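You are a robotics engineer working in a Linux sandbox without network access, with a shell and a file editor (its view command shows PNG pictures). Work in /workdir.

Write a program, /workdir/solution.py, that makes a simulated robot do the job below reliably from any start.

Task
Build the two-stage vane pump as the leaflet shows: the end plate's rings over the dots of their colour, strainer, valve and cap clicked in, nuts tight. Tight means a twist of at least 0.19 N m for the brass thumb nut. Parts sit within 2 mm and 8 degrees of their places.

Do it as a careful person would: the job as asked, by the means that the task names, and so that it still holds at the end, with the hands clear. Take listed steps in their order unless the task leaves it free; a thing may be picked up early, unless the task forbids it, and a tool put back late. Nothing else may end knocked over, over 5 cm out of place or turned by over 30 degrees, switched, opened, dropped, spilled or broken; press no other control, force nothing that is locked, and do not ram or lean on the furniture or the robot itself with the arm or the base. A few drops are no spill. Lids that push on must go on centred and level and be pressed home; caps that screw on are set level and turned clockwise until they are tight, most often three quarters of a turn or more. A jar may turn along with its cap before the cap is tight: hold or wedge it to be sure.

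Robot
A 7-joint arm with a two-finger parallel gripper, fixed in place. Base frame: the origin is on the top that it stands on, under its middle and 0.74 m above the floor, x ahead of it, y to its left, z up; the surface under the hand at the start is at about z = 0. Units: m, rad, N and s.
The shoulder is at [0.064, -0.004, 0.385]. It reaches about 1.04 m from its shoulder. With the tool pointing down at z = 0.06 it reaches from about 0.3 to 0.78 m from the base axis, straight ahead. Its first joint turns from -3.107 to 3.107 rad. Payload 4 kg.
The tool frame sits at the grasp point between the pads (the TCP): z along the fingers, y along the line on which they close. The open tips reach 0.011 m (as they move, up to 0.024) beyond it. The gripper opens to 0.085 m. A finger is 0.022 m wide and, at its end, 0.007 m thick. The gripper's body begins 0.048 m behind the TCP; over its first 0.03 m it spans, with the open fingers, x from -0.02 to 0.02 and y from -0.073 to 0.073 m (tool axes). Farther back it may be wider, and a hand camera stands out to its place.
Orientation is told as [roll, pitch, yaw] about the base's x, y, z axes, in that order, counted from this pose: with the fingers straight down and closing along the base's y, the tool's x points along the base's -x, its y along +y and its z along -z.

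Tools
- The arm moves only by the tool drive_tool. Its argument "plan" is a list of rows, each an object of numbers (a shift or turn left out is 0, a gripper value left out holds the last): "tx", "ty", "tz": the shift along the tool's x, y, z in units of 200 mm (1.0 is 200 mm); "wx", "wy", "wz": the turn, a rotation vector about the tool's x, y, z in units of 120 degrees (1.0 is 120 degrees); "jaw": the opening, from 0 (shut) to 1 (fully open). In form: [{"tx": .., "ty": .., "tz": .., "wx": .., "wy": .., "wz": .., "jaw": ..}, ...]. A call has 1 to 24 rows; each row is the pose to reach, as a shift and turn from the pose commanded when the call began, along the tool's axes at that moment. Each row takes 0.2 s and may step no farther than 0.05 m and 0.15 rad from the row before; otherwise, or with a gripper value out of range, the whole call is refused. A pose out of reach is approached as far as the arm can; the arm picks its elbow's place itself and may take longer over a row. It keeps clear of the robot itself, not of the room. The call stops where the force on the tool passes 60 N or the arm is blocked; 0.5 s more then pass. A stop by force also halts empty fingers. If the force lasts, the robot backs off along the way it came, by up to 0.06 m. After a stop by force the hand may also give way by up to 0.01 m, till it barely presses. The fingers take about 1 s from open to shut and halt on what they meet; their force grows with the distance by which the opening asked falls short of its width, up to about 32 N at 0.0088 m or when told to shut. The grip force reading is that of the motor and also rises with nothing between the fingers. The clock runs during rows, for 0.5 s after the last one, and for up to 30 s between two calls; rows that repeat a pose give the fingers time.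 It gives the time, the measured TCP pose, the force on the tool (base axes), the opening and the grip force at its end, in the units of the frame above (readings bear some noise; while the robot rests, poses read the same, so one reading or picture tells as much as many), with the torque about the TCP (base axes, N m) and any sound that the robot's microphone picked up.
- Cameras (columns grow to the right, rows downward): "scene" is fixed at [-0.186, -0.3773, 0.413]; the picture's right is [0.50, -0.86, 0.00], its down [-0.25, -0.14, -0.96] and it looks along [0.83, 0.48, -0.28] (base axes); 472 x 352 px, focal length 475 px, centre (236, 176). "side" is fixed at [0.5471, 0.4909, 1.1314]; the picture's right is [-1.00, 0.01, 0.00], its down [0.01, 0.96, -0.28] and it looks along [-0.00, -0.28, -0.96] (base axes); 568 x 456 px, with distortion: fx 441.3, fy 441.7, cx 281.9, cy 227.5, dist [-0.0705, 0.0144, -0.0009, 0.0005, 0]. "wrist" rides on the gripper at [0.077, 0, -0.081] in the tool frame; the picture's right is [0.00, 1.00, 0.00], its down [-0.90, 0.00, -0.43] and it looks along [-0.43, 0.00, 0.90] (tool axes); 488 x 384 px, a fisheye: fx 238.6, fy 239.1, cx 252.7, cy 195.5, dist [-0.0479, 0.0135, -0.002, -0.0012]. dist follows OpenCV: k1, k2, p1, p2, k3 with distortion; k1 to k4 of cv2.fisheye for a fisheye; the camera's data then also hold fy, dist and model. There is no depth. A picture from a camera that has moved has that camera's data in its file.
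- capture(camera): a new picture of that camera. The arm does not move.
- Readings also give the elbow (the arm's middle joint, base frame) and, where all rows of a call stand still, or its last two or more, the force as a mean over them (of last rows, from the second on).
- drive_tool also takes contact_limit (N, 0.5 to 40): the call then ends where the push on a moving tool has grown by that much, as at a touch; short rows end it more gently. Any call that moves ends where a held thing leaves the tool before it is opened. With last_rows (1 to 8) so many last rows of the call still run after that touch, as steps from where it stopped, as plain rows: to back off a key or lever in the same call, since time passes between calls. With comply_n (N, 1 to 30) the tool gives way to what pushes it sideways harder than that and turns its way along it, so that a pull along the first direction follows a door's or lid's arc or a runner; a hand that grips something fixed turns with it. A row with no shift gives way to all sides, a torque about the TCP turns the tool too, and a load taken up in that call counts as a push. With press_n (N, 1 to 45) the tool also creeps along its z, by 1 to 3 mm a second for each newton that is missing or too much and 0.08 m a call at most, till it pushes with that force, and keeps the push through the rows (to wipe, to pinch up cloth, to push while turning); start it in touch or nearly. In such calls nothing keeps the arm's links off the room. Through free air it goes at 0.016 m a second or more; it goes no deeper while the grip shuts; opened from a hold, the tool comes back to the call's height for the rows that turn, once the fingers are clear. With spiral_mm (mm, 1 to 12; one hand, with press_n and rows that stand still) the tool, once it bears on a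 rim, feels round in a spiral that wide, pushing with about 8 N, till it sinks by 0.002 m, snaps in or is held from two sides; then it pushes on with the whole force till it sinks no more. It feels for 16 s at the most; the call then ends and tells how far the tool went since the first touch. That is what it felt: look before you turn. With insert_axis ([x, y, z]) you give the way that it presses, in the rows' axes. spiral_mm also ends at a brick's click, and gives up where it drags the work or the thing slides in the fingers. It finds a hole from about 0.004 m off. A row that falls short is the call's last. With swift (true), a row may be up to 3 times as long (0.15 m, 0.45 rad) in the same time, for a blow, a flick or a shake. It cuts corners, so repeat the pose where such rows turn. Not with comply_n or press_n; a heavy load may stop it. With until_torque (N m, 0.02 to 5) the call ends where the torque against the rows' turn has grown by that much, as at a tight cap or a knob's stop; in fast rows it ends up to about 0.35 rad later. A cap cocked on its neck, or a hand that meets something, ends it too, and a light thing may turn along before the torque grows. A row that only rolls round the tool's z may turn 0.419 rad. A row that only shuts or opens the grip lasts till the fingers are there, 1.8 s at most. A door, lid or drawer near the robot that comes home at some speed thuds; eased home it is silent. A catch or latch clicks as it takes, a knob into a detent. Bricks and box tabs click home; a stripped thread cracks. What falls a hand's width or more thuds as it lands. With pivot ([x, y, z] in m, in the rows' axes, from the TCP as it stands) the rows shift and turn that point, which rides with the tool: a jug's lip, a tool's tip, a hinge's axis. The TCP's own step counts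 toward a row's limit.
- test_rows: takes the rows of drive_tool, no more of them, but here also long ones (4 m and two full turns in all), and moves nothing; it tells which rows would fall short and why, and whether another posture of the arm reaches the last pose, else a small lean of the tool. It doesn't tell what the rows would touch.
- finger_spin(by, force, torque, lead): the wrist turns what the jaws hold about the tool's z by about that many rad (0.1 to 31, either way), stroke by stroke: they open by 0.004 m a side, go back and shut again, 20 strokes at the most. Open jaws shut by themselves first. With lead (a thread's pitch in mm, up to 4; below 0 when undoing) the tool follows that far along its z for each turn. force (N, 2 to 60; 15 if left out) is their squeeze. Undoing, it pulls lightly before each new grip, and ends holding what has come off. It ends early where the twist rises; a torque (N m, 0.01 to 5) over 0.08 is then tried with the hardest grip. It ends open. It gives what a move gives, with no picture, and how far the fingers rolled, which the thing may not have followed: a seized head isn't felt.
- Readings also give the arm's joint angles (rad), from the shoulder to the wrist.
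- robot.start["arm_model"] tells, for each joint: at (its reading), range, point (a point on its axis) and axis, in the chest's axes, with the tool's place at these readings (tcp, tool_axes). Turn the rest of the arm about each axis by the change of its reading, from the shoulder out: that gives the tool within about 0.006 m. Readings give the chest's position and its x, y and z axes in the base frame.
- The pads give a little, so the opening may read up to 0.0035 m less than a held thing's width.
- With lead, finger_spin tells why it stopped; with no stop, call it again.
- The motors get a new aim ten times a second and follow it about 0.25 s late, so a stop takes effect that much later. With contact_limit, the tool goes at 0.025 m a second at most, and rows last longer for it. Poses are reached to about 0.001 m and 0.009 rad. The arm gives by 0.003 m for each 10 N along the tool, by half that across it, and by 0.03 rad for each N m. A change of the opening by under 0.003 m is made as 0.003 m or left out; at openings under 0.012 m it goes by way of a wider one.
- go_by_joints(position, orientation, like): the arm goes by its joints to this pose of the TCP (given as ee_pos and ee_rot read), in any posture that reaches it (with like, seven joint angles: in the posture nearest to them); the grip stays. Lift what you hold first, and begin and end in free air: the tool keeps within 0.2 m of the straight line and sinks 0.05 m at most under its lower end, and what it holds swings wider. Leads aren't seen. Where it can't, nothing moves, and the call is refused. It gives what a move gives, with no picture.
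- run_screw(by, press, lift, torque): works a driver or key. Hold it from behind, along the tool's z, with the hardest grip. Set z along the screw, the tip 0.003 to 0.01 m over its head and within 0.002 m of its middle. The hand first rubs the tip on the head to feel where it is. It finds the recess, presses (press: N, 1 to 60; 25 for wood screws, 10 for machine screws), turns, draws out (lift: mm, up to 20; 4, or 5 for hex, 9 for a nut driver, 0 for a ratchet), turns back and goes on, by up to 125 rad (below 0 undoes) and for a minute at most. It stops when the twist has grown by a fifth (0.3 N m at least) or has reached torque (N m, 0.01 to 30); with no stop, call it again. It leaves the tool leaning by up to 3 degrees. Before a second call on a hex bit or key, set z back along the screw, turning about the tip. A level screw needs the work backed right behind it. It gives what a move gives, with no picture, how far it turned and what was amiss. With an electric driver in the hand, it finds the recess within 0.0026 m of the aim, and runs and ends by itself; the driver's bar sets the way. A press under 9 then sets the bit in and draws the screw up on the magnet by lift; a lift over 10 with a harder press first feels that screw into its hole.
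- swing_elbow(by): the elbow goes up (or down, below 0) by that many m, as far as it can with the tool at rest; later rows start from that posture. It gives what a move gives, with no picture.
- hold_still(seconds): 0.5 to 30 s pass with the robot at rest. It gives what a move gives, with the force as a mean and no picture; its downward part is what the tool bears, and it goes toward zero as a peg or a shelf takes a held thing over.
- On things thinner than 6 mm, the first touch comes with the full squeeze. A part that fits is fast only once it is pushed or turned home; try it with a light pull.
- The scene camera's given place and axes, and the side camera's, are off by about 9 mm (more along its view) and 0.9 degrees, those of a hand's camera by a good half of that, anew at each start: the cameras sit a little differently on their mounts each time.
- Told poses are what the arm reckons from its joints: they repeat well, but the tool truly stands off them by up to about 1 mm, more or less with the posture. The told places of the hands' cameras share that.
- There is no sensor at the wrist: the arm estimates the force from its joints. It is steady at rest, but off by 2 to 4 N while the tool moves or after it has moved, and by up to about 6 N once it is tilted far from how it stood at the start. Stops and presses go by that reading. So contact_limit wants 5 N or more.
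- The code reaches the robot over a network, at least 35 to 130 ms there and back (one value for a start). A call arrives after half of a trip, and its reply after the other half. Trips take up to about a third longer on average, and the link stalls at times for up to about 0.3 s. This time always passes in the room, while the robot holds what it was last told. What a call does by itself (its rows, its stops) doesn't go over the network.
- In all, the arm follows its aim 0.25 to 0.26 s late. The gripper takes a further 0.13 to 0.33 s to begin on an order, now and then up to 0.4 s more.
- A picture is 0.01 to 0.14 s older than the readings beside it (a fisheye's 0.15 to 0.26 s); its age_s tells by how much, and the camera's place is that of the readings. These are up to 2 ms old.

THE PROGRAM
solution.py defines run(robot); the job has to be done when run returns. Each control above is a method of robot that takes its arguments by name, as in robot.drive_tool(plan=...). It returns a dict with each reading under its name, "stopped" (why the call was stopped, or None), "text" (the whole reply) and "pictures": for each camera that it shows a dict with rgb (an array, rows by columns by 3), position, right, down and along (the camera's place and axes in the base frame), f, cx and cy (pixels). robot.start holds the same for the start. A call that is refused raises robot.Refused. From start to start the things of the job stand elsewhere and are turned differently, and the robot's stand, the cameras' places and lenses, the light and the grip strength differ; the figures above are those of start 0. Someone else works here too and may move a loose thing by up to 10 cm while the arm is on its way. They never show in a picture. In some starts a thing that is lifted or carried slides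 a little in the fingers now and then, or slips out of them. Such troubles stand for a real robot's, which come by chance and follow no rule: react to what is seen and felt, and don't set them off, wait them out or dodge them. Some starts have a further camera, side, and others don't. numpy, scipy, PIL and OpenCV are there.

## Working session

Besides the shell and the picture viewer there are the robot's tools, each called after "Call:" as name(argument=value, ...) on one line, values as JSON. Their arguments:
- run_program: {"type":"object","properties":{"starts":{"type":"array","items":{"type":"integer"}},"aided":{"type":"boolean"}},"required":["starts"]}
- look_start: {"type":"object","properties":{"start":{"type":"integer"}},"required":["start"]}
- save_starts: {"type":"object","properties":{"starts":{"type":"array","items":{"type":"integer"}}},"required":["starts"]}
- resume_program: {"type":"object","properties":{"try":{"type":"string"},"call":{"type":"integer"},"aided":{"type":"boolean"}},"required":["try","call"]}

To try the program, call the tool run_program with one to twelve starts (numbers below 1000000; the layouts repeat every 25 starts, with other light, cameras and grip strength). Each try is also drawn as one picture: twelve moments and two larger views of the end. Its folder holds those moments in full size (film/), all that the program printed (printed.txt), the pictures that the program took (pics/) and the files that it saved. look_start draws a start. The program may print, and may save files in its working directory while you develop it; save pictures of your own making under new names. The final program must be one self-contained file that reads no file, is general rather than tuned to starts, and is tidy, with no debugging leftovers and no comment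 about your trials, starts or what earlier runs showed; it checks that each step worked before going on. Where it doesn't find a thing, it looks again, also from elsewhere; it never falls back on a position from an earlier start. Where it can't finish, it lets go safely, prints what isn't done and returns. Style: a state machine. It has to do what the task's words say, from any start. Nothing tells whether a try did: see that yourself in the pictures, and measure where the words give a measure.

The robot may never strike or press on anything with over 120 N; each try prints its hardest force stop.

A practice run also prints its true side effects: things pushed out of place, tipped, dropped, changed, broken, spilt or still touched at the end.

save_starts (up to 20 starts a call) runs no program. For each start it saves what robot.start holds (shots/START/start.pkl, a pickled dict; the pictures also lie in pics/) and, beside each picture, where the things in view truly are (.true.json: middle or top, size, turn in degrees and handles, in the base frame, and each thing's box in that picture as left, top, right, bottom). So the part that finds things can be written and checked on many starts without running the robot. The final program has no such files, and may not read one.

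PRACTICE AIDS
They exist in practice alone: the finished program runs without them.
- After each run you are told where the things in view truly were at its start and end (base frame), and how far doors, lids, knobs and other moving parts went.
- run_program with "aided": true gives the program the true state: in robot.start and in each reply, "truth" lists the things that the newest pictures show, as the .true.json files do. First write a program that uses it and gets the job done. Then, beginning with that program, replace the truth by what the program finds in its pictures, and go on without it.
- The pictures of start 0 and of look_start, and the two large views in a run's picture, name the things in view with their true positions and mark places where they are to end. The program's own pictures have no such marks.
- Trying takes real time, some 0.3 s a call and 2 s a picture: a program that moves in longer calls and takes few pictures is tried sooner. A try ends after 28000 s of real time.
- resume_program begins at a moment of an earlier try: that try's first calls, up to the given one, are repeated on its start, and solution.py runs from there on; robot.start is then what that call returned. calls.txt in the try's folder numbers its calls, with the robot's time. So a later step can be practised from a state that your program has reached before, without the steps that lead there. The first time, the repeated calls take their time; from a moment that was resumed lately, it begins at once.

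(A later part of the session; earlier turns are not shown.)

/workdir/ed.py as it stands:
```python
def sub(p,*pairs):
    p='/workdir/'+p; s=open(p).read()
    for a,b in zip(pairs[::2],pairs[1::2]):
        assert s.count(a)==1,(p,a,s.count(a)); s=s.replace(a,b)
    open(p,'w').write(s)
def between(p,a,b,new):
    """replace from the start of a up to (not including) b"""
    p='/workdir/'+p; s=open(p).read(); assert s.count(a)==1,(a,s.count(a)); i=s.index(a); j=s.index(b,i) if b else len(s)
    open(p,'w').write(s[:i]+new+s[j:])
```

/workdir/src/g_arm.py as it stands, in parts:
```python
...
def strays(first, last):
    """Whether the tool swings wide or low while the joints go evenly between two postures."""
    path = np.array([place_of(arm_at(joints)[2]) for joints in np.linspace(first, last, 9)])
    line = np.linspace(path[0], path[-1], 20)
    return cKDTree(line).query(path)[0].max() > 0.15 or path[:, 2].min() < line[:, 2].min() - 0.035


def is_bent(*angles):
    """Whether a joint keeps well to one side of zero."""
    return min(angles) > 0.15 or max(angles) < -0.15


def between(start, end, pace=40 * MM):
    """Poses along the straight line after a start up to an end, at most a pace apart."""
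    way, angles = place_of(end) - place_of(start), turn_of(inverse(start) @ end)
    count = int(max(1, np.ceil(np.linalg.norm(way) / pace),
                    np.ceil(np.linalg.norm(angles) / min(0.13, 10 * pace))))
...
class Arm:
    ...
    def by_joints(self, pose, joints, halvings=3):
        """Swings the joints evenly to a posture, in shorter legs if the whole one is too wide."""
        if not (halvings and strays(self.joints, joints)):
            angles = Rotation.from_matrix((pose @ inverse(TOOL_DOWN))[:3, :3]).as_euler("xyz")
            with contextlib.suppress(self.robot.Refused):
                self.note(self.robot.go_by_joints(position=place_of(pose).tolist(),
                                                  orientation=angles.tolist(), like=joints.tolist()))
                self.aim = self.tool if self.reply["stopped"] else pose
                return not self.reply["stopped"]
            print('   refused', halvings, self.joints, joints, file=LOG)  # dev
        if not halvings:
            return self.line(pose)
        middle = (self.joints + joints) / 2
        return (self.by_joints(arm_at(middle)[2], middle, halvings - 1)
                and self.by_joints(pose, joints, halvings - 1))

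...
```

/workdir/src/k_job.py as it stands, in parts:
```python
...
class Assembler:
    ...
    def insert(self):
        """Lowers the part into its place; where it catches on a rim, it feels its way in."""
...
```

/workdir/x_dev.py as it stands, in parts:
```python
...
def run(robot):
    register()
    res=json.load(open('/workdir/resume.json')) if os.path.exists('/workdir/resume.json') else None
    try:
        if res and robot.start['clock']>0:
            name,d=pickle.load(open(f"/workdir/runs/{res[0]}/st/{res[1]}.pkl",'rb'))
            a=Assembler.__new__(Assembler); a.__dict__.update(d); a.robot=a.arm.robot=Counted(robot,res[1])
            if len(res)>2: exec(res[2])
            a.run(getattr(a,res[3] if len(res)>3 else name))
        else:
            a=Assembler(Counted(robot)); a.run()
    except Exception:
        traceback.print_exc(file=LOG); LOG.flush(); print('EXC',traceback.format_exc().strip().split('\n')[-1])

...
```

```bash
cd /workdir && cp -r src old/src_034 && cat > /tmp/e.py <<'E'
import sys; sys.path.insert(0,'/workdir')
from ed import sub
sub('src/g_arm.py','''    return min(angles) > 0.15 or max(angles) < -0.15
''','''    return min(angles) > 0.15 or max(angles) < -0.15


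def wrings(first, last):
    """Whether the forearm rolls far between two postures while the wrist straightens."""
    return abs(first[4] - last[4]) > 0.8 and not is_bent(first[5], last[5])
''',
'''        if not (halvings and strays(self.joints, joints)):''',
'''        if not (halvings and (strays(self.joints, joints) or wrings(self.joints, joints))):''')
E
python3 /tmp/e.py; cat src/a_head.py; cat x_dev.py | head -150; cat x_tab.py | head -30
```

```text
"""Builds the two-stage vane pump with a 7-joint arm and its wrist camera.

Every thing on the bench is modelled as a few rounded blocks.  The models are fitted to the
edges in the wrist pictures to find where things are, and are used again to keep the hand clear
of them.  A state machine (Assembler) takes the parts through the leaflet's steps one by one.
Lengths are in metres, except in the model tables, which are in millimetres.
"""
import contextlib
import heapq
import itertools
from dataclasses import dataclass, field
from functools import cached_property, lru_cache
from typing import NamedTuple

import cv2
import numpy as np
from scipy import ndimage
from scipy.spatial import cKDTree
from scipy.spatial.transform import Rotation

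MM = 0.001
DEG = np.pi / 180
UP = np.array([0.0, 0.0, 1.0])


# ---------------------------------------------------------------------------------------------
# Poses (4 x 4 matrices)
# ---------------------------------------------------------------------------------------------

def shift(x=0.0, y=0.0, z=0.0):
    pose = np.eye(4)
    pose[:3, 3] = x, y, z
    return pose


def turn(x=0.0, y=0.0, z=0.0):
    """The pose that turns by a rotation vector."""
    pose = np.eye(4)
    pose[:3, :3] = cv2.Rodrigues(np.array([x, y, z], float))[0]
    return pose


def nudge(step):
    """The pose for a shift and a rotation vector, six numbers in all."""
    pose = turn(*step[3:6])
    pose[:3, 3] = step[:3]
    return pose


def level_pose(x, y, z, yaw):
    return shift(x, y, z) @ turn(z=yaw)


def inverse(pose):
    back = np.eye(4)
    back[:3, :3] = pose[:3, :3].T
    back[:3, 3] = -pose[:3, :3].T @ pose[:3, 3]
    return back


def carry(pose, points):
    return points @ pose[:3, :3].T + pose[:3, 3]


def place_of(pose):
    return pose[:3, 3]


def moved_to(pose, place):
    return shift(*(place - place_of(pose))) @ pose


def yaw_of(pose):
    return np.arctan2(pose[1, 0], pose[0, 0])


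def turn_of(pose):
    return Rotation.from_matrix(pose[:3, :3]).as_rotvec()


def apart(first, second):
    """The distance between the origins of two poses."""
    return np.linalg.norm(place_of(first) - place_of(second))


def angle_between(first, second):
    return np.arccos(np.clip((np.sum(first[:3, :3] * second[:3, :3]) - 1) / 2, -1, 1))


def wrap(angle, period=2 * np.pi):
    return (angle + period / 2) % period - period / 2

import pickle,os,time,traceback,json
np.set_printoptions(precision=2,suppress=True,linewidth=200)
MAXCALLS=1500; LEGS=open('legs.txt','w'); LOG=open('log.txt','w'); T0=time.time()
class Counted:
    def __init__(s,robot,n=0): s.r=robot; s.n=n; s.start=robot.start; s.Refused=robot.Refused; s.truth={}; s.all={}; s.last=robot.start; s.cpu=time.process_time(); s.limit=n+MAXCALLS
    def __getattr__(s,k):
        f=getattr(s.r,k)
        def call(**a):
            o=f(**a); s.n+=1
            if k=='go_by_joints': print('   route-leg %.1fs'%(o['clock']-s.last['clock']-(time.process_time()-s.cpu)),np.array(o['joint angles'])-s.last['joint angles'],'miss %.2f'%np.abs(np.array(o['joint angles'])-a['like']).max(),file=LEGS,flush=True)
            if 'joint angles' in o: s.last=o; s.cpu=time.process_time()
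            if s.n>s.limit: raise SystemError("call limit")
            if k=='capture' and o.get('truth'): s.truth=o['truth']; s.all.update({(t['name'],tuple(t['centre'])):t for t in s.truth})
            return o
        return call
def _say(self,*a): print(f"   [{self.robot.n} {self.arm.reply['clock']:.0f}s]",*a,file=LOG,flush=True)
def _entering(self,state):
    print(f"{state.__name__} [{self.robot.n} {self.arm.reply['clock']:.0f}s real {time.time()-T0:.0f} cpu {time.process_time():.0f}]",self.steps[0].kind if self.steps else '',file=LOG,flush=True)
    os.makedirs('st',exist_ok=True); r=self.robot; self.robot=self.arm.robot=None
    pickle.dump((state.__name__,{k:v for k,v in self.__dict__.items() if k not in('cal_views','views','exp')}|{'views':[]}),open(f'st/{r.n}.pkl','wb')); self.robot=self.arm.robot=r
def _extra(self):
    skip=('clock','ee_','ft_','finger_','joint','elbow','chest','mean force')
    return ' | '.join(l for l in self.arm.reply['text'].split('\n') if not l.startswith(skip))
NAMES={'steel spacer':'spacer','inlet strainer':'strainer','exhaust valve':'valve','shaft cap':'cap','brass thumb nut':'nut'}
def true_of(self,p):
    T=[t for t in self.robot.truth or [] if NAMES.get(t['name'],t['name'])==p.kind]
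    if not T: return ''
    t=min(T,key=lambda t:np.linalg.norm(p.middle-t['centre'])); return 'true%s tilt %s'%(((t['centre']-p.middle)/MM).round(1),t['tilt'])
def _keep(self,view,name,fit,expected,merit=None):
    p=self.part; F=view.tool if name=='hand' else self.base.pose; e=Body(p.kind,expected)
    self.say(name,p.kind,'sup %.2f n %d'%(fit.support,fit.count),'' if merit is None else 'merit %.2f'%merit,((p.middle-e.middle)@F[:3,:3]/MM).round(1),(turn_of(p.pose@inverse(expected))@F[:3,:3]/DEG).round(1),true_of(self,p))
    os.makedirs('k',exist_ok=True)
    pickle.dump(dict(view=small(view),part=(p.kind,p.pose),expected=expected,base=self.base.pose,truth=self.robot.truth,others=[(b.kind,b.pose) for b in self.others(p)]),open(f'k/{self.robot.n:04d}_{name}_{p.kind.replace(" ","_")}.pkl','wb'))
def _offset(self):
    e=(self.arm.tool@self.hold); t=self.transfer.target; return ((place_of(e)-place_of(t))@self.base.pose[:3,:3]/MM).round(1)
def _surveyed(self,views):
    want=[s.kind for s in self.steps]+list(FIXTURES)
    for b in self.things: want.remove(b.kind)
    self.say('surveyed',len(views),'missing',want,[f'{b.kind} {b.merit:.2f} {attitude(b)}' for b in self.things if b.merit<0.4 and b.kind!='plate rest' or attitude(b)!=STANDING and b.kind not in('valve','strainer')])
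    pickle.dump(dict(views=[small(v) for v in views],base=self.base.pose,leaflet=self.leaflet.pose,built=[(b.kind,b.pose) for b in self.built],things=[(b.kind,b.pose) for b in self.things],clutter=self.clutter[0],truth=list(self.robot.all.values())),open(f'sur{self.surveys}.pkl','wb')); self.robot.all={}
def _negative(self,view):
    if not self.steps: return
    b=Body(self.steps[0].kind,self.seat_of(self.steps[0])); o=self.others(); fit=refine(b,[view],o,doubt=(0.5,0.5,2,0,0,2))
    self.say('empty',b.kind,'sup %.2f n %d merit %.2f'%(fit.support,fit.count,fit.support*likeness(b,[view],o)))
Assembler.negative=_negative; Assembler.offset=_offset; Assembler.surveyed=_surveyed
def small(view): return dict(image=view.raw,tool=view.tool,gap=view.gap,cam=dict(view.camera.__dict__))
Assembler.say=_say; Assembler.entering=_entering; Assembler.extra=_extra; Assembler.keep=_keep
Shape.__reduce__=lambda s: (shape_named,(next(k for k,v in SHAPES.items() if v is s),))
def shape_named(k): return SHAPES[k]
def run(robot):
    register()
    res=json.load(open('/workdir/resume.json')) if os.path.exists('/workdir/resume.json') else None
    try:
        if res and robot.start['clock']>0:
            name,d=pickle.load(open(f"/workdir/runs/{res[0]}/st/{res[1]}.pkl",'rb'))
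            a=Assembler.__new__(Assembler); a.__dict__.update(d); a.robot=a.arm.robot=Counted(robot,res[1])
            if len(res)>2: exec(res[2])
            a.run(getattr(a,res[3] if len(res)>3 else name))
        else:
            a=Assembler(Counted(robot)); a.run()
    except Exception:
        traceback.print_exc(file=LOG); LOG.flush(); print('EXC',traceback.format_exc().strip().split('\n')[-1])

_vinit=View.__init__
def _vi(self,camera,picture,gap): _vinit(self,camera,picture,gap); self.raw=picture['rgb']
View.__init__=_vi
TAB={(0.3733, 0.365, 0.3163): [0.517, 0.178, -2.347], (0.4713, -0.026, 0.3999): [0.485, 0.199, -2.359], (0.2545, 0.4751, 0.3045): [0.487, 0.143, -2.375], (0.4247, -0.339, 0.3308): [0.24, -0.521, 2.355], (0.4227, 0.1607, 0.3886): [0.48, 0.133, -2.354], (0.3487, 0.3607, 0.3994): [0.455, 0.097, -2.349], (0.5543, -0.1492, 0.3141): [0.489, 0.133, -2.35], (0.4547, 0.0682, 0.3938): [0.51, 0.161, -2.357], (0.5376, 0.0775, 0.3358): [0.551, 0.203, -2.342], (0.4806, 0.1535, 0.3222): [0.556, 0.206, -2.349], (0.5074, 0.1955, 0.356): [0.559, 0.206, -2.356], (0.3403, 0.3094, 0.3896): [0.555, 0.209, -2.393], (0.2696, 0.3721, 0.3441): [0.556, 0.2, -2.356], (0.3076, 0.4061, 0.3935): [0.443, 0.104, -2.316], (0.4386, -0.0137, 0.3915): [0.519, 0.171, -2.354], (0.4069, 0.348, 0.3397): [0.483, 0.206, -2.356], (0.4977, -0.0255, 0.3293): [0.524, 0.162, -2.343], (0.4538, 0.074, 0.3906): [0.521, 0.162, -2.359], (0.4185, -0.1904, 0.3993): [0.482, 0.127, -2.349], (0.4577, -0.2934, 0.3928): [0.413, 0.058, -2.33], (0.4584, -0.0359, 0.3983): [0.49, 0.209, -2.367], (0.491, -0.2525, 0.3517): [0.525, 0.159, -2.352], (0.2756, 0.4379, 0.3536): [0.45, 0.101, -2.366], (0.4724, -0.2608, 0.3342): [0.542, -0.251, 3.14], (0.2222, 0.3708, 0.3908): [0.486, 0.201, -2.338]}
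import sys,types
def register():
    m=types.ModuleType(Body.__module__); m.__dict__.update(globals()); sys.modules[Body.__module__]=m
```

```bash
cd /workdir && cat src/b_shape.py src/c_models.py
```

```text
# ---------------------------------------------------------------------------------------------
# Shapes
# ---------------------------------------------------------------------------------------------

SOLID, BEVEL, HOLE, PAINT = "solid", "bevel", "hole", "paint"


class Block:
    """An upright prism over a rounded rectangle; the arguments are in millimetres."""

    def __init__(self, length, width, low, high, x=0.0, y=0.0, corner=0.0, kind=SOLID):
        self.half = np.array([length, width]) * MM / 2
        self.at = np.array([x, y]) * MM
        self.low, self.high, self.corner, self.kind = low * MM, high * MM, corner * MM, kind

    def plan_distance(self, points):
        over_x = np.abs(points[..., 0] - self.at[0]) - self.half[0] + self.corner
        over_y = np.abs(points[..., 1] - self.at[1]) - self.half[1] + self.corner
        outside = np.hypot(np.maximum(over_x, 0), np.maximum(over_y, 0))
        return outside + np.minimum(np.maximum(over_x, over_y), 0) - self.corner

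    def distance(self, points):
        side = self.plan_distance(points)
        end = np.maximum(self.low - points[..., 2], points[..., 2] - self.high)
        outside = np.hypot(np.maximum(side, 0), np.maximum(end, 0))
        return outside + np.minimum(np.maximum(side, end), 0)

    def corners(self):
        """The centre of each corner's arc with the direction in which that arc begins."""
        signs = ((1, 1), (-1, 1), (-1, -1), (1, -1))
        return [(self.at + (self.half - self.corner) * sign, k * np.pi / 2)
                for k, sign in enumerate(signs)]

    def outline(self, step):
        """Points round the block's plan and the outward normals there."""
        points, normals = [], []
        corners = self.corners()
        for (centre, angle), (following, _) in zip(corners, corners[1:] + corners[:1]):
            for part in spread(self.corner * np.pi / 2, step, least=3):
                normals.append(heading(angle + part * np.pi / 2))
                points.append(centre + self.corner * normals[-1])
            for part in spread(np.linalg.norm(following - centre), step, least=2):
                normals.append(heading(angle + np.pi / 2))
                points.append(centre + part * (following - centre) + self.corner * normals[-1])
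        return np.array(points), np.array(normals)

    @cached_property
    def hull(self):
        """Points on rings from the block's underside to its top."""
        ring = np.vstack([self.outline(20 * MM)[0], [centre for centre, _ in self.corners()]])
        return np.vstack([raised(ring, z) for z in np.linspace(self.low, self.high, 30)])


def disc(diameter, low, high, x=0.0, y=0.0, kind=SOLID):
    return Block(diameter, diameter, low, high, x, y, diameter / 2, kind)


def heading(angle):
    return np.array([np.cos(angle), np.sin(angle)])


def spread(length, step, least):
    """Evenly spaced fractions of a length, about a step apart."""
    count = max(least, round(length / step)) if length > 1e-6 else 0
    return (np.arange(count) + 0.5) / max(count, 1)


def raised(points, height):
    return np.column_stack([points, np.broadcast_to(height, len(points))])


def plan_grid(low, high, step):
    """The points of a level grid between two corners; rows run along x."""
    return np.stack(np.meshgrid(*(np.arange(a + step / 2, b, step) for a, b in zip(low, high))), -1)


class Shape:
    """Solid blocks less holes.  The origin is in the middle of the underside."""

    def __init__(self, *blocks, step=1.5):
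        self.blocks, self.step = blocks, step * MM
        self.solids = [b for b in blocks if b.kind in (SOLID, BEVEL)]
        self.holes = [b for b in blocks if b.kind == HOLE]
        self.height = max(b.high for b in self.solids)
        self.half = np.max([np.abs(b.at) + b.half for b in self.solids], axis=0)
        self.radius = max(np.linalg.norm(np.abs(b.at) + b.half - b.corner) + b.corner
                          for b in self.solids)
        self.middle = UP * self.height / 2
        self.span = np.hypot(self.radius, self.height / 2)
        self.rims, self.rim_tangents = self._find_rims()

    def distance(self, points):
        """How far points (in the shape's frame) are outside it; below zero inside."""
        distance = np.min([b.distance(points) for b in self.solids], axis=0)
        for hole in self.holes:
            distance = np.maximum(distance, -hole.distance(points))
        return distance

    def _is_crease(self, points, first, second):
        inside = sum((self.distance(points + 0.1 * MM * (a * first + b * second)) < 0) * 1
                     for a in (-1, 1) for b in (-1, 1))
        return inside % 2 == 1

    def _find_rims(self):
        """Points on the level edges, with their tangents."""
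        levels = {level for b in self.solids for level in (b.low, b.high)}
        rims, tangents = [], []
        for block in self.blocks:
            outline, normals = block.outline(self.step)
            normals = raised(normals, 0.0)
            for level in sorted(levels | {block.low, block.high}):
                if (block.high if block.kind == BEVEL else block.low) <= level <= block.high:
                    points = raised(outline, level)
                    keep = self._is_crease(points, normals, UP) | (block.kind == PAINT)
                    rims.append(points[keep])
                    tangents.append(np.cross(UP, normals[keep]))
        return np.vstack(rims), np.vstack(tangents)

    def edges(self, eye):
        """Points and tangents of all edges, with the contours that an eye sees on round sides."""
        uprights = [np.empty((0, 3))]
        for block in self.solids + self.holes:
            low, high = max(block.low, 0.0), min(block.high, self.height)
            heights = low + (high - low) * spread(high - low, self.step, least=2)
            for centre, angle in block.corners():
                if block.corner == 0:
                    points = raised(np.tile(centre, (len(heights), 1)), heights)
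                    uprights.append(points[self._is_crease(points, *np.eye(3)[:2])])
                    continue
                way = eye[:2] - centre
                if block.kind != SOLID or np.linalg.norm(way) <= block.corner:
                    continue
                for side in (-1, 1):
                    normal = np.arctan2(way[1], way[0])
                    normal += side * np.arccos(block.corner / np.linalg.norm(way))
                    if abs(wrap(normal - angle - np.pi / 4)) <= np.pi / 4:
                        foot = centre + block.corner * heading(normal)
                        points = raised(np.tile(foot, (len(heights), 1)), heights)
                        uprights.append(points[np.abs(self.distance(points)) < 0.05 * MM])
        uprights = np.vstack(uprights)
        return (np.vstack([self.rims, uprights]),
                np.vstack([self.rim_tangents, np.tile(UP, (len(uprights), 1))]))

    def hides(self, points, eye, margin=-0.02 * MM):
        """Which points the shape hides from an eye, all in its own frame."""
        ways = eye - points
        length = np.linalg.norm(ways, axis=1)
        ways /= length[:, None]
        along = np.sum((self.middle - points) * ways, axis=1)
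        miss = np.linalg.norm(points + along[:, None] * ways - self.middle, axis=1)
        chord = np.sqrt(np.maximum((self.span + margin) ** 2 - miss ** 2, 0))
        gone, end = np.maximum(along - chord, 0.4 * MM), np.minimum(along + chord, length)
        hidden = np.zeros(len(points), bool)
        live = np.flatnonzero(gone < end)
        while len(live):
            clear = self.distance(points[live] + gone[live, None] * ways[live]) - margin
            hidden[live] = clear < 0
            gone[live] += np.maximum(clear, np.clip(gone[live], 0.5 * MM, 2 * MM))
            live = live[(clear >= 0) & (gone[live] < end[live])]
        return hidden

    @cached_property
    def skin(self):
        """Points all over the shape's faces, for clearance checks."""
        step, points = np.clip(self.span / 12, 2 * MM, 15 * MM), []
        for block in self.solids:
            outline, _ = block.outline(step)
            if block.corner == 0:
                outline = np.vstack([outline, [centre for centre, _ in block.corners()]])
            count = 2 + int((block.high - block.low) / step)
            points += [raised(outline, z) for z in np.linspace(block.low, block.high, count)]
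            face = plan_grid(block.at - block.half, block.at + block.half, step).reshape(-1, 2)
            points.append(raised(face[block.plan_distance(face) < 0], block.high))
        points = np.vstack(points)
        return points[np.abs(self.distance(points)) < 0.1 * MM]

# ---------------------------------------------------------------------------------------------
# The things of the job
# ---------------------------------------------------------------------------------------------

STUD_X, PORT_X, SHAFT_Y, VANE_X = 46, 26, -2.6, 14.7
LEAFLET_LEAN = 29.6 * DEG


def slab(height, *more):
    """A layer of the pump's stack, with its two stud holes."""
    return Shape(Block(116, 53.8, 0, height, corner=12),
                 *(disc(7.2, -1, height + 1, x, kind=HOLE) for x in (-STUD_X, STUD_X)),
                 *more, step=2.5)


def stator(height):
    return slab(height, disc(42.6, -1, height + 1, kind=HOLE))


def rotor(height):
    return Shape(disc(35.6, 0, height), Block(8.6, 11.6, -1, height + 1, kind=HOLE),
                 *(Block(12, 5.6, -1, height + 1, x, kind=HOLE) for x in (-15.1, 15.1)))


def plug(stem, length, head, height, bevel):
    return Shape(disc(stem, 0, length), disc(head, length, height - bevel),
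                 disc(head - 2 * bevel, height - bevel, height, kind=BEVEL), step=1.2)


SHAPES = {
    "base": Shape(Block(170.4, 90.4, 0, 7.2), Block(115.7, 53.3, 7.2, 38, corner=12),
                  Block(8, 11, 38, 95, 0, SHAFT_Y), Block(5, 8, 95, 97.7, 0, SHAFT_Y, 0, BEVEL),
                  *(disc(5.6, 38, 132, x) for x in (-STUD_X, STUD_X)), step=3),
    "valve holder": Shape(Block(124, 40, 0, 12, corner=4), disc(21.8, -1, 13, 40, kind=HOLE),
                          disc(9, -1, 13, 0, kind=HOLE), disc(12.6, -1, 13, -40, kind=HOLE),
                          step=2.5),
    "vane holder": Shape(Block(124, 39.6, 0, 8), Block(124, 23.8, 8, 14),
                         *(Block(11.2, 6.2, 8, 15, x, kind=HOLE) for x in (-45, -15, 15, 45)),
                         step=2.5),
    "plate rest": Shape(*(Block(8, 160, 0, 12, x) for x in (-34, 34)), Block(60, 12, 0, 6),
                        step=2.5),
    "leaflet": Shape(Block(420, 3, 5, 303), step=8),
    "robot stand": Shape(Block(212, 348, 60, 100, 15, 42), disc(220, 0, 60), disc(100, 100, 450, 60),
                         disc(80, 100, 700, -55, 165), step=50),
    "tall rotor": rotor(29.4),
    "short rotor": rotor(17.4),
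    "tall stator": stator(30),
    "short stator": stator(18),
    "tall vane": Shape(Block(10, 4.9, 0, 29), step=1.2),
    "short vane": Shape(Block(10, 4.9, 0, 17), step=1.2),
    "middle plate": slab(8, disc(21.8, -1, 9, kind=HOLE)),
    "end plate": slab(10, disc(21.8, -1, 11, kind=HOLE), disc(12.7, -1, 11, -PORT_X, kind=HOLE),
                      disc(9.1, -1, 11, PORT_X, kind=HOLE),
                      *(disc(20.5, 10, 10, x, kind=PAINT) for x in (-PORT_X, PORT_X))),
    "cap": plug(20.6, 5, 26.8, 18, 1.2),
    "valve": plug(7.7, 8, 16.8, 22, 3.3),
    "strainer": plug(11.4, 8, 16.8, 22, 0.8),
    "spacer": Shape(disc(14, 0, 16), disc(7, -1, 17, kind=HOLE), step=1.2),
    "nut": Shape(disc(14, 0, 3), disc(24.6, 3, 14), disc(6.3, -1, 15, kind=HOLE)),
}

ROUND = {"tall rotor", "short rotor", "cap", "valve", "strainer", "spacer", "nut"}
PLUGS = {"cap", "valve", "strainer"}
VANES = {"tall vane", "short vane"}
ONE_WAY_UP = PLUGS | {"end plate", "nut"}
PAINT_OF = {"base": "teal", "end plate": "teal", "tall vane": "brown", "short vane": "brown",
            "valve": "red", "strainer": "blue", "nut": "brass"}
GRIP_BAND = {"cap": (5, 16.8), "valve": (8, 18.7), "strainer": (8, 21.2), "nut": (3, 14)}

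RING_POINTS = np.array([(PORT_X + 8.3 * np.cos(a), 8.3 * np.sin(a), 10.1) for a in range(19)]) * MM
DOT_POINTS = np.array(list(itertools.product(range(30, 41, 2), (-26.8, 26.8), range(17, 28, 2)))) * MM


def repeat_angle(kind):
    """The turn about its axis after which a part looks the same; zero for any turn."""
    if kind == "end plate":
        return 2 * np.pi
    return 0.0 if kind in ROUND and "rotor" not in kind else np.pi


@dataclass(eq=False)
class Body:
    """A shape at a pose."""
    kind: str
    pose: np.ndarray
    shape: Shape = None

    def __post_init__(self):
        self.shape = self.shape or SHAPES[self.kind]

    @property
    def middle(self):
        return carry(self.pose, self.shape.middle)

    @property
    def skin(self):
        return carry(self.pose, self.shape.skin)

    @property
    def bottom(self):
        return self.skin[:, 2].min()

    def distance(self, points):
        return self.shape.distance(carry(inverse(self.pose), points))

    def hides(self, points, eye, margin=-0.02 * MM):
        back = inverse(self.pose)
        return self.shape.hides(carry(back, points), carry(back, eye), margin)


STANDING, LYING, INVERTED = "standing", "lying", "inverted"


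def attitude(part):
    if abs(part.pose[2, 2]) < 0.7:
        return LYING
    return INVERTED if part.kind in ONE_WAY_UP and part.pose[2, 2] < 0 else STANDING


def is_askew(part):
    upright = np.abs(part.pose[2, :3])
    if part.kind in ROUND:
        upright = np.array([np.hypot(*upright[:2]), upright[2]])
    return upright.max() < np.cos(4 * DEG)


def resting(kind, pose, spot):
    """The pose, turned like the one given, of a part whose middle is over a spot that it rests on."""
    body = Body(kind, pose)
    return shift(*spot[:2] - body.middle[:2], spot[2] - body.bottom) @ pose


def flipped(kind, pose):
    return pose @ shift(z=SHAPES[kind].height) @ turn(x=np.pi)


# ---------------------------------------------------------------------------------------------
# The hand (in the tool frame)
# ---------------------------------------------------------------------------------------------

FULL_GAP, PAD_HALF_WIDTH = 85 * MM, 11 * MM
HAND_BODY = Shape(disc(76, -310, -96), Block(28, 76, -96, -62), Block(26, 46, -62, -46),
                  Block(22, 38, -114, -78, -41), Block(40, 36, -114, -73, 80),
                  Block(30, 12, -122, -98, 50), Block(46, 92, -158, -135, 55), step=50)
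FINGER = Shape(Block(22, 7, -37.5, 0, 0, 3.5), Block(21, 13, -40, -6, 0, 6.5),
               Block(28, 18, -52, -37.5, 0, 9), Block(20, 32, -50, -37, 0, 16), step=50)
INNER_LINK = Shape(Block(39, 12, -5, 63), step=50)
OUTER_LINK = Shape(Block(30, 13, -6, 54), step=50)


def tip_reach(gap):
    """How far the fingertips stand beyond the tool point at an opening."""
    return np.sqrt((57.5 * MM) ** 2 - (gap / 2 - 5.7 * MM) ** 2) - 33 * MM


@lru_cache(maxsize=None)
def hand_bodies(gap):
    """The hand's pieces at an opening: its body, then three for each finger."""
    def link(shape, start, end):
        return shape, shift(0, *start) @ turn(x=-np.arctan2(end[0] - start[0], end[1] - start[1]))

    tip = tip_reach(gap)
    swing = np.arccos((gap / 2 - 5.7 * MM) / (57.5 * MM)) - np.arctan2(44, 37)
    crank = np.array([30.6, -83.5]) * MM + 31.8 * MM * heading(swing - 0.13)
    pieces = [(FINGER, shift(0, gap / 2, tip)),
              link(INNER_LINK, (13.2 * MM, -77.5 * MM), (gap / 2 + 7.5 * MM, tip - 44.5 * MM)),
              link(OUTER_LINK, crank, (gap / 2 + 25.5 * MM, tip - 45 * MM))]
    return [Body("hand", np.eye(4), HAND_BODY)] + [
        Body("hand", side @ pose, shape)
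        for side in (np.eye(4), turn(z=np.pi)) for shape, pose in pieces]
```

```bash
cd /workdir && cat src/d_view.py
```

```text
# ---------------------------------------------------------------------------------------------
# Pictures and edge fitting
# ---------------------------------------------------------------------------------------------

LENS_REACH = 1.02          # rad off the axis up to which the fisheye gives a usable picture
HUES = {"teal": (13, 0.2), "blue": (-5, 0.45), "red": (-157, 0.6), "brown": (-171, 0.25),
        "brass": (166, 0.45)}   # each paint's hue (degrees) and its least strength
PAINTS = ["any", "grey", *HUES]
FULL_SCALE = {np.uint8: 255, np.int8: 127, np.int16: 8191}


def packed(values, kind):
    """Values of about the size of one as integers of some kind, to save memory."""
    return np.round(values * FULL_SCALE[kind]).astype(kind)


def unpacked(image):
    return image.astype(np.float32) / FULL_SCALE[image.dtype.type]


def sample(image, pixels):
    """Bilinear samples of a packed image at an array of pixels (at least two-dimensional)."""
    grid = np.ascontiguousarray(pixels, np.float32)
    return unpacked(cv2.remap(image, grid, None, cv2.INTER_LINEAR, borderMode=cv2.BORDER_REPLICATE))


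class Camera:
    """The wrist camera: its lens, where it is said to sit and where it is found to sit."""

    def __init__(self, picture, tool):
        self.focal = np.array([picture["f"], picture["fy"]])
        self.centre = np.array([picture["cx"], picture["cy"]])
        self.bend = np.concatenate([np.asarray(picture["dist"])[::-1], [1.0]])
        self.size = np.array(picture["rgb"].shape[1::-1])
        self.told_mount = inverse(tool) @ self.told_pose(picture)
        self.mount = self.told_mount

    @staticmethod
    def told_pose(picture):
        pose = shift(*picture["position"])
        axes = np.column_stack([picture["right"], picture["down"], picture["along"]])
        pose[:3, :3] = Rotation.from_matrix(axes).as_matrix()
        return pose

    def project(self, points):
        """The pixels of points given in the camera's frame."""
        radius = np.maximum(np.hypot(points[..., 0], points[..., 1]), 1e-9)
        angle = np.minimum(np.arctan2(radius, points[..., 2]), 1.6)
        scale = angle * np.polyval(self.bend, angle ** 2) / radius
        return self.centre + self.focal * points[..., :2] * scale[..., None]

    def rays(self, pixels):
        offset = (pixels - self.centre) / self.focal
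        bent = np.maximum(np.linalg.norm(offset, axis=-1, keepdims=True), 1e-9)
        angle = bent
        for _ in range(6):
            angle = bent / np.polyval(self.bend, angle ** 2)
        return np.concatenate([offset * np.sin(angle) / bent, np.cos(angle)], axis=-1)

    def shows(self, pixels):
        in_frame = np.all((pixels > 4) & (pixels < self.size - 5), axis=-1)
        offset = np.linalg.norm((pixels - self.centre) / self.focal, axis=-1)
        return in_frame & (offset < LENS_REACH)

    def hand_mask(self, gap, widen):
        """The pixels that the hand covers, widened by so many pixels."""
        mask = np.zeros(self.size[::-1], np.uint8)
        for body in hand_bodies(gap):
            for block in body.shape.solids[:5 if body.shape is HAND_BODY else None]:
                outline, _ = block.outline(8 * MM)
                outline = np.vstack([outline] + [[centre] for centre, _ in block.corners()])
                heights = np.linspace(max(block.low, -0.11), block.high, 4)
                points = np.vstack([raised(outline, z) for z in heights])
                points = carry(inverse(self.mount) @ body.pose, points)
                points = points[points[:, 2] > 10 * MM]
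                if len(points) > 2 and block.at[0] < 50 * MM:
                    hull = cv2.convexHull(np.round(self.project(points) * 16).astype(np.int32))
                    cv2.fillConvexPoly(mask, hull, 1, shift=4)
        return cv2.dilate(mask, np.ones((2 * widen + 1,) * 2, np.uint8)) > 0


class View:
    """One wrist picture with the tool's pose and the opening at that moment."""

    def __init__(self, camera, picture, gap):
        self.camera, self.gap = camera, gap
        self.tool = camera.told_pose(picture) @ inverse(camera.told_mount)
        image = cv2.GaussianBlur(picture["rgb"].astype(np.float32) / 255, (0, 0), 0.5)
        grain = image - cv2.GaussianBlur(image, (0, 0), 1.0)
        self.image = packed(image, np.int16)
        self.noise = max(float(np.median(np.abs(grain[60:220, 120:370]))), 0.0012)

    @property
    def pose(self):
        return self.tool @ self.camera.mount

    @property
    def eye(self):
        return place_of(self.pose)

    @cached_property
    def hand(self):
        return [Body("hand", self.tool, PALM)] + [Body("hand", self.tool @ piece.pose, piece.shape)
                                                  for piece in hand_bodies(self.gap)[1:]]

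    @cached_property
    def usable(self):
        pixels = plan_grid((-0.5, -0.5), self.camera.size - 0.5, 1.0)
        return packed(self.camera.shows(pixels) & ~self.camera.hand_mask(self.gap, 3), np.uint8)

    @cached_property
    def tones(self):
        """Brightness, greenness and blueness (log ratios), each less that of the bench nearby."""
        red, green, blue = np.moveaxis(np.log(unpacked(self.image) + 0.04), 2, 0)
        tones = np.dstack([(red + green + blue) / 3, green - (red + blue) / 2, blue - red])
        smooth, usable = cv2.GaussianBlur(tones, (0, 0), 1.5), self.usable > 0
        greenest = usable & (smooth[..., 1] > np.percentile(smooth[usable, 1], 75))
        usual = np.median(smooth[greenest], axis=0)
        bench = usable & np.all(np.abs(smooth - usual)[..., 1:] < (0.055, 0.08), axis=2)
        bench = cv2.erode(bench.astype(np.float32), np.ones((3, 3)))[..., None]
        sums = np.dstack([tones * bench, bench])
        sums = cv2.GaussianBlur(sums, (0, 0), 6) + 0.05 * cv2.GaussianBlur(sums, (0, 0), 20)
        return packed(tones - (sums[..., :3] + 1e-4 * usual) / (sums[..., 3:] + 1e-4), np.int16)

    @cached_property
    def paints(self):
        """For each pixel, how much it looks like anything but the bench, and like each paint."""
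        light, green, blue = np.moveaxis(cv2.GaussianBlur(unpacked(self.tones), (0, 0), 0.6), 2, 0)
        strange = np.sqrt((green / 0.06) ** 2 + (blue / 0.15) ** 2
                          + (np.maximum(np.abs(light) - 0.15, 0) / 0.35) ** 2)
        strange = np.clip(1.5 * strange - 0.5, 0, 1)
        hue, strength = np.arctan2(green + 0.05, blue) / DEG, np.hypot(green + 0.05, blue)
        paints = {"any": strange, "grey": strange * np.clip(2 - np.abs(blue) / 0.12, 0, 1)}
        for name, (middle, least) in HUES.items():
            paints[name] = (np.clip(1.8 - np.abs(wrap(hue - middle, 360)) / 8, 0, 1)
                            * np.clip(2 * strength / least - 1, 0, 1))
        return np.dstack([packed(paints[name], np.uint8) for name in PAINTS])

    def project(self, points):
        return self.camera.project(carry(inverse(self.pose), points))

    def at_height(self, pixels, height):
        """Where the rays through pixels meet a level plane."""
        rays = self.camera.rays(np.asarray(pixels, float)) @ self.pose[:3, :3].T
        return self.eye + rays * (height - self.eye[2]) / np.minimum(rays[..., 2:], -1e-3)

    def sees(self, points, others=()):
        """Which points are in the picture and hidden neither by the hand nor by other bodies."""
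        pixels = self.project(points)
        seen = self.camera.shows(pixels)
        if not seen.any():
            return seen
        free = sample(self.usable, pixels[None])[0] == 1
        for bodies, margin, doubted in ((self.hand, 0.8 * MM, ~free), (others, 0.3 * MM, True)):
            for body in bodies:
                asked = seen & doubted
                if asked.any():
                    seen[asked] = ~body.hides(points[asked], self.eye, margin)
        return seen

    def edge_points(self, body, others=()):
        """The points and tangents (in the body's frame) of the edges that this view shows."""
        eye = carry(inverse(body.pose), self.eye)
        points, tangents = body.shape.edges(eye)
        seen = ~body.shape.hides(points, eye)
        seen[seen] = self.sees(carry(body.pose, points[seen]), others)
        return points[seen], tangents[seen]

    def edge_steps(self, pixels, normals, reach):
        """For each pixel, how far along its normal the likeliest edge lies, and its strength."""
        offsets = np.arange(-reach - 1.5, reach + 1.6, 0.5)
        across = pixels[:, None] + offsets[:, None] * normals[:, None]
        along = (normals[:, ::-1] * [-1, 1])[:, None]
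        profile = sum(sample(self.image, across + k * along) for k in (-1, 0, 1)) / 3
        slope = np.linalg.norm(profile[:, 2:] - profile[:, :-2], axis=2)
        before, here, after = slope[:, :-2], slope[:, 1:-1], slope[:, 2:]
        offsets = offsets[2:-2]
        merit = np.sqrt(here) * (here >= before) * (here > after) / (1 + (offsets / reach) ** 2)
        best = (np.arange(len(pixels)), merit.argmax(axis=1))
        bend = np.minimum(before[best] - 2 * here[best] + after[best], -1e-6)
        step = offsets[best[1]] + np.clip(0.25 * (before[best] - after[best]) / bend, -0.25, 0.25)
        strength = np.clip(here[best] / (8 * self.noise) - 0.4, 0, 1) * (merit[best] > 0)
        return step, strength


PALM = Shape(*HAND_BODY.solids[:3], step=50)


@dataclass
class Fit:
    """The outcome of an edge fit; support is the share of the shown edges that were found."""
    values: np.ndarray
    support: float
    count: int
    spread: np.ndarray


def pixels_and_normals(camera, pose, points, tangents):
    pixels = camera.project(carry(pose, points))
    along = camera.project(carry(pose, points + 0.2 * MM * tangents)) - pixels
    length = np.maximum(np.linalg.norm(along, axis=1, keepdims=True), 1e-9)
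    return pixels, along[:, ::-1] * [-1, 1] / length


def fit_edges(sightings, doubt, reaches, values):
    """Finds the values that lay model edges on picture edges.

    A sighting is (view, points, tangents, placing); placing(values) is the pose of the points in
    the camera's frame.  The values are expected to lie within their doubt of zero.
    Each round looks for edges as many pixels to each side as its reach.
    """
    sightings = [s for s in sightings if len(s[1]) > 3]
    doubt = np.asarray(doubt, float)
    if not sightings:
        return Fit(values, 0.0, 0, doubt)
    for reach in reaches:
        slopes, steps, strengths = [], [], []
        for view, points, tangents, placing in sightings:
            pixels, normals = pixels_and_normals(view.camera, placing(values), points, tangents)
            step, strength = view.edge_steps(pixels, normals, reach)
            moved = np.stack([carry(placing(values + 1e-3 * change), points)
                              for change in np.diag(doubt)])
            slopes.append(np.sum((view.camera.project(moved) - pixels) * normals, axis=2).T * 1e3)
            steps.append(step)
            strengths.append(strength)
        slope, step, strength = np.vstack(slopes), np.hstack(steps), np.hstack(strengths)
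        change = np.zeros(len(doubt))
        for width in np.array([0.8, 0.5, 0.35, 0.3]) * reach:
            weight = strength / (1 + ((step - slope @ change) / width) ** 2) ** 2
            normal = slope.T @ (slope * weight[:, None]) + np.eye(len(doubt))
            change = np.linalg.solve(normal, slope.T @ (weight * step) - values / doubt)
        values = values + change * doubt
    found = strength * np.exp(-0.5 * ((step - slope @ change) / 0.6) ** 2)
    return Fit(values, found.mean(), len(found), np.sqrt(np.diag(np.linalg.inv(normal))) * doubt)


WIDE, NARROW = (6, 5, 4, 3, 2), (2.5, 2, 1.5, 1.5)


def refine(body, views, others=(), doubt=(5, 5, 0, 0, 0, 8), rounds=(WIDE, NARROW), axes=None):
    """Moves a body onto its edges in the views and returns the fit.

    The doubt is that of its shift (mm) and its turn about its middle (degrees), along the base's
    axes or those of the given pose; a zero holds that freedom.
    """
    doubt = np.array(doubt) * np.repeat([MM, DEG], 3)
    free = np.eye(6)[:, doubt > 0]
    frame = np.eye(4) if axes is None else axes.copy()
    frame[:3, 3] = body.middle
    first = body.pose
    gone = np.zeros(free.shape[1])

    def moved(values):
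        return frame @ nudge(free @ values) @ inverse(frame) @ first

    for reaches in rounds:
        sightings = [(view, *view.edge_points(body, others),
                      lambda values, back=inverse(view.pose): back @ moved(values))
                     for view in views]
        fit = fit_edges(sightings, doubt[doubt > 0], reaches, gone)
        gone = fit.values
        body.pose = moved(gone)
    return fit


def calibrate(base, views, rounds=((8, 6, 5), WIDE, NARROW)):
    """Finds the camera's true mount, and the base's place, from views all round the base."""
    camera = views[0].camera
    doubt = np.array([6 * MM] * 3 + [DEG] * 3 + [10 * MM, 10 * MM, MM, 0.1 * DEG, 0.1 * DEG, 3 * DEG])
    first = level_pose(*place_of(base.pose)[:2], 0, yaw_of(base.pose))
    camera.mount, base.pose, values = camera.told_mount, first, np.zeros(12)

    def placing(view):
        return lambda x: (inverse(view.tool @ camera.told_mount @ nudge(x[:6]))
                          @ first @ nudge(x[6:]))

    for reaches in rounds:
        sightings = [(view, *view.edge_points(base), placing(view)) for view in views]
        fit = fit_edges(sightings, doubt, reaches, values)
        values = fit.values
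        camera.mount, base.pose = camera.told_mount @ nudge(values[:6]), first @ nudge(values[6:])
    return fit
```

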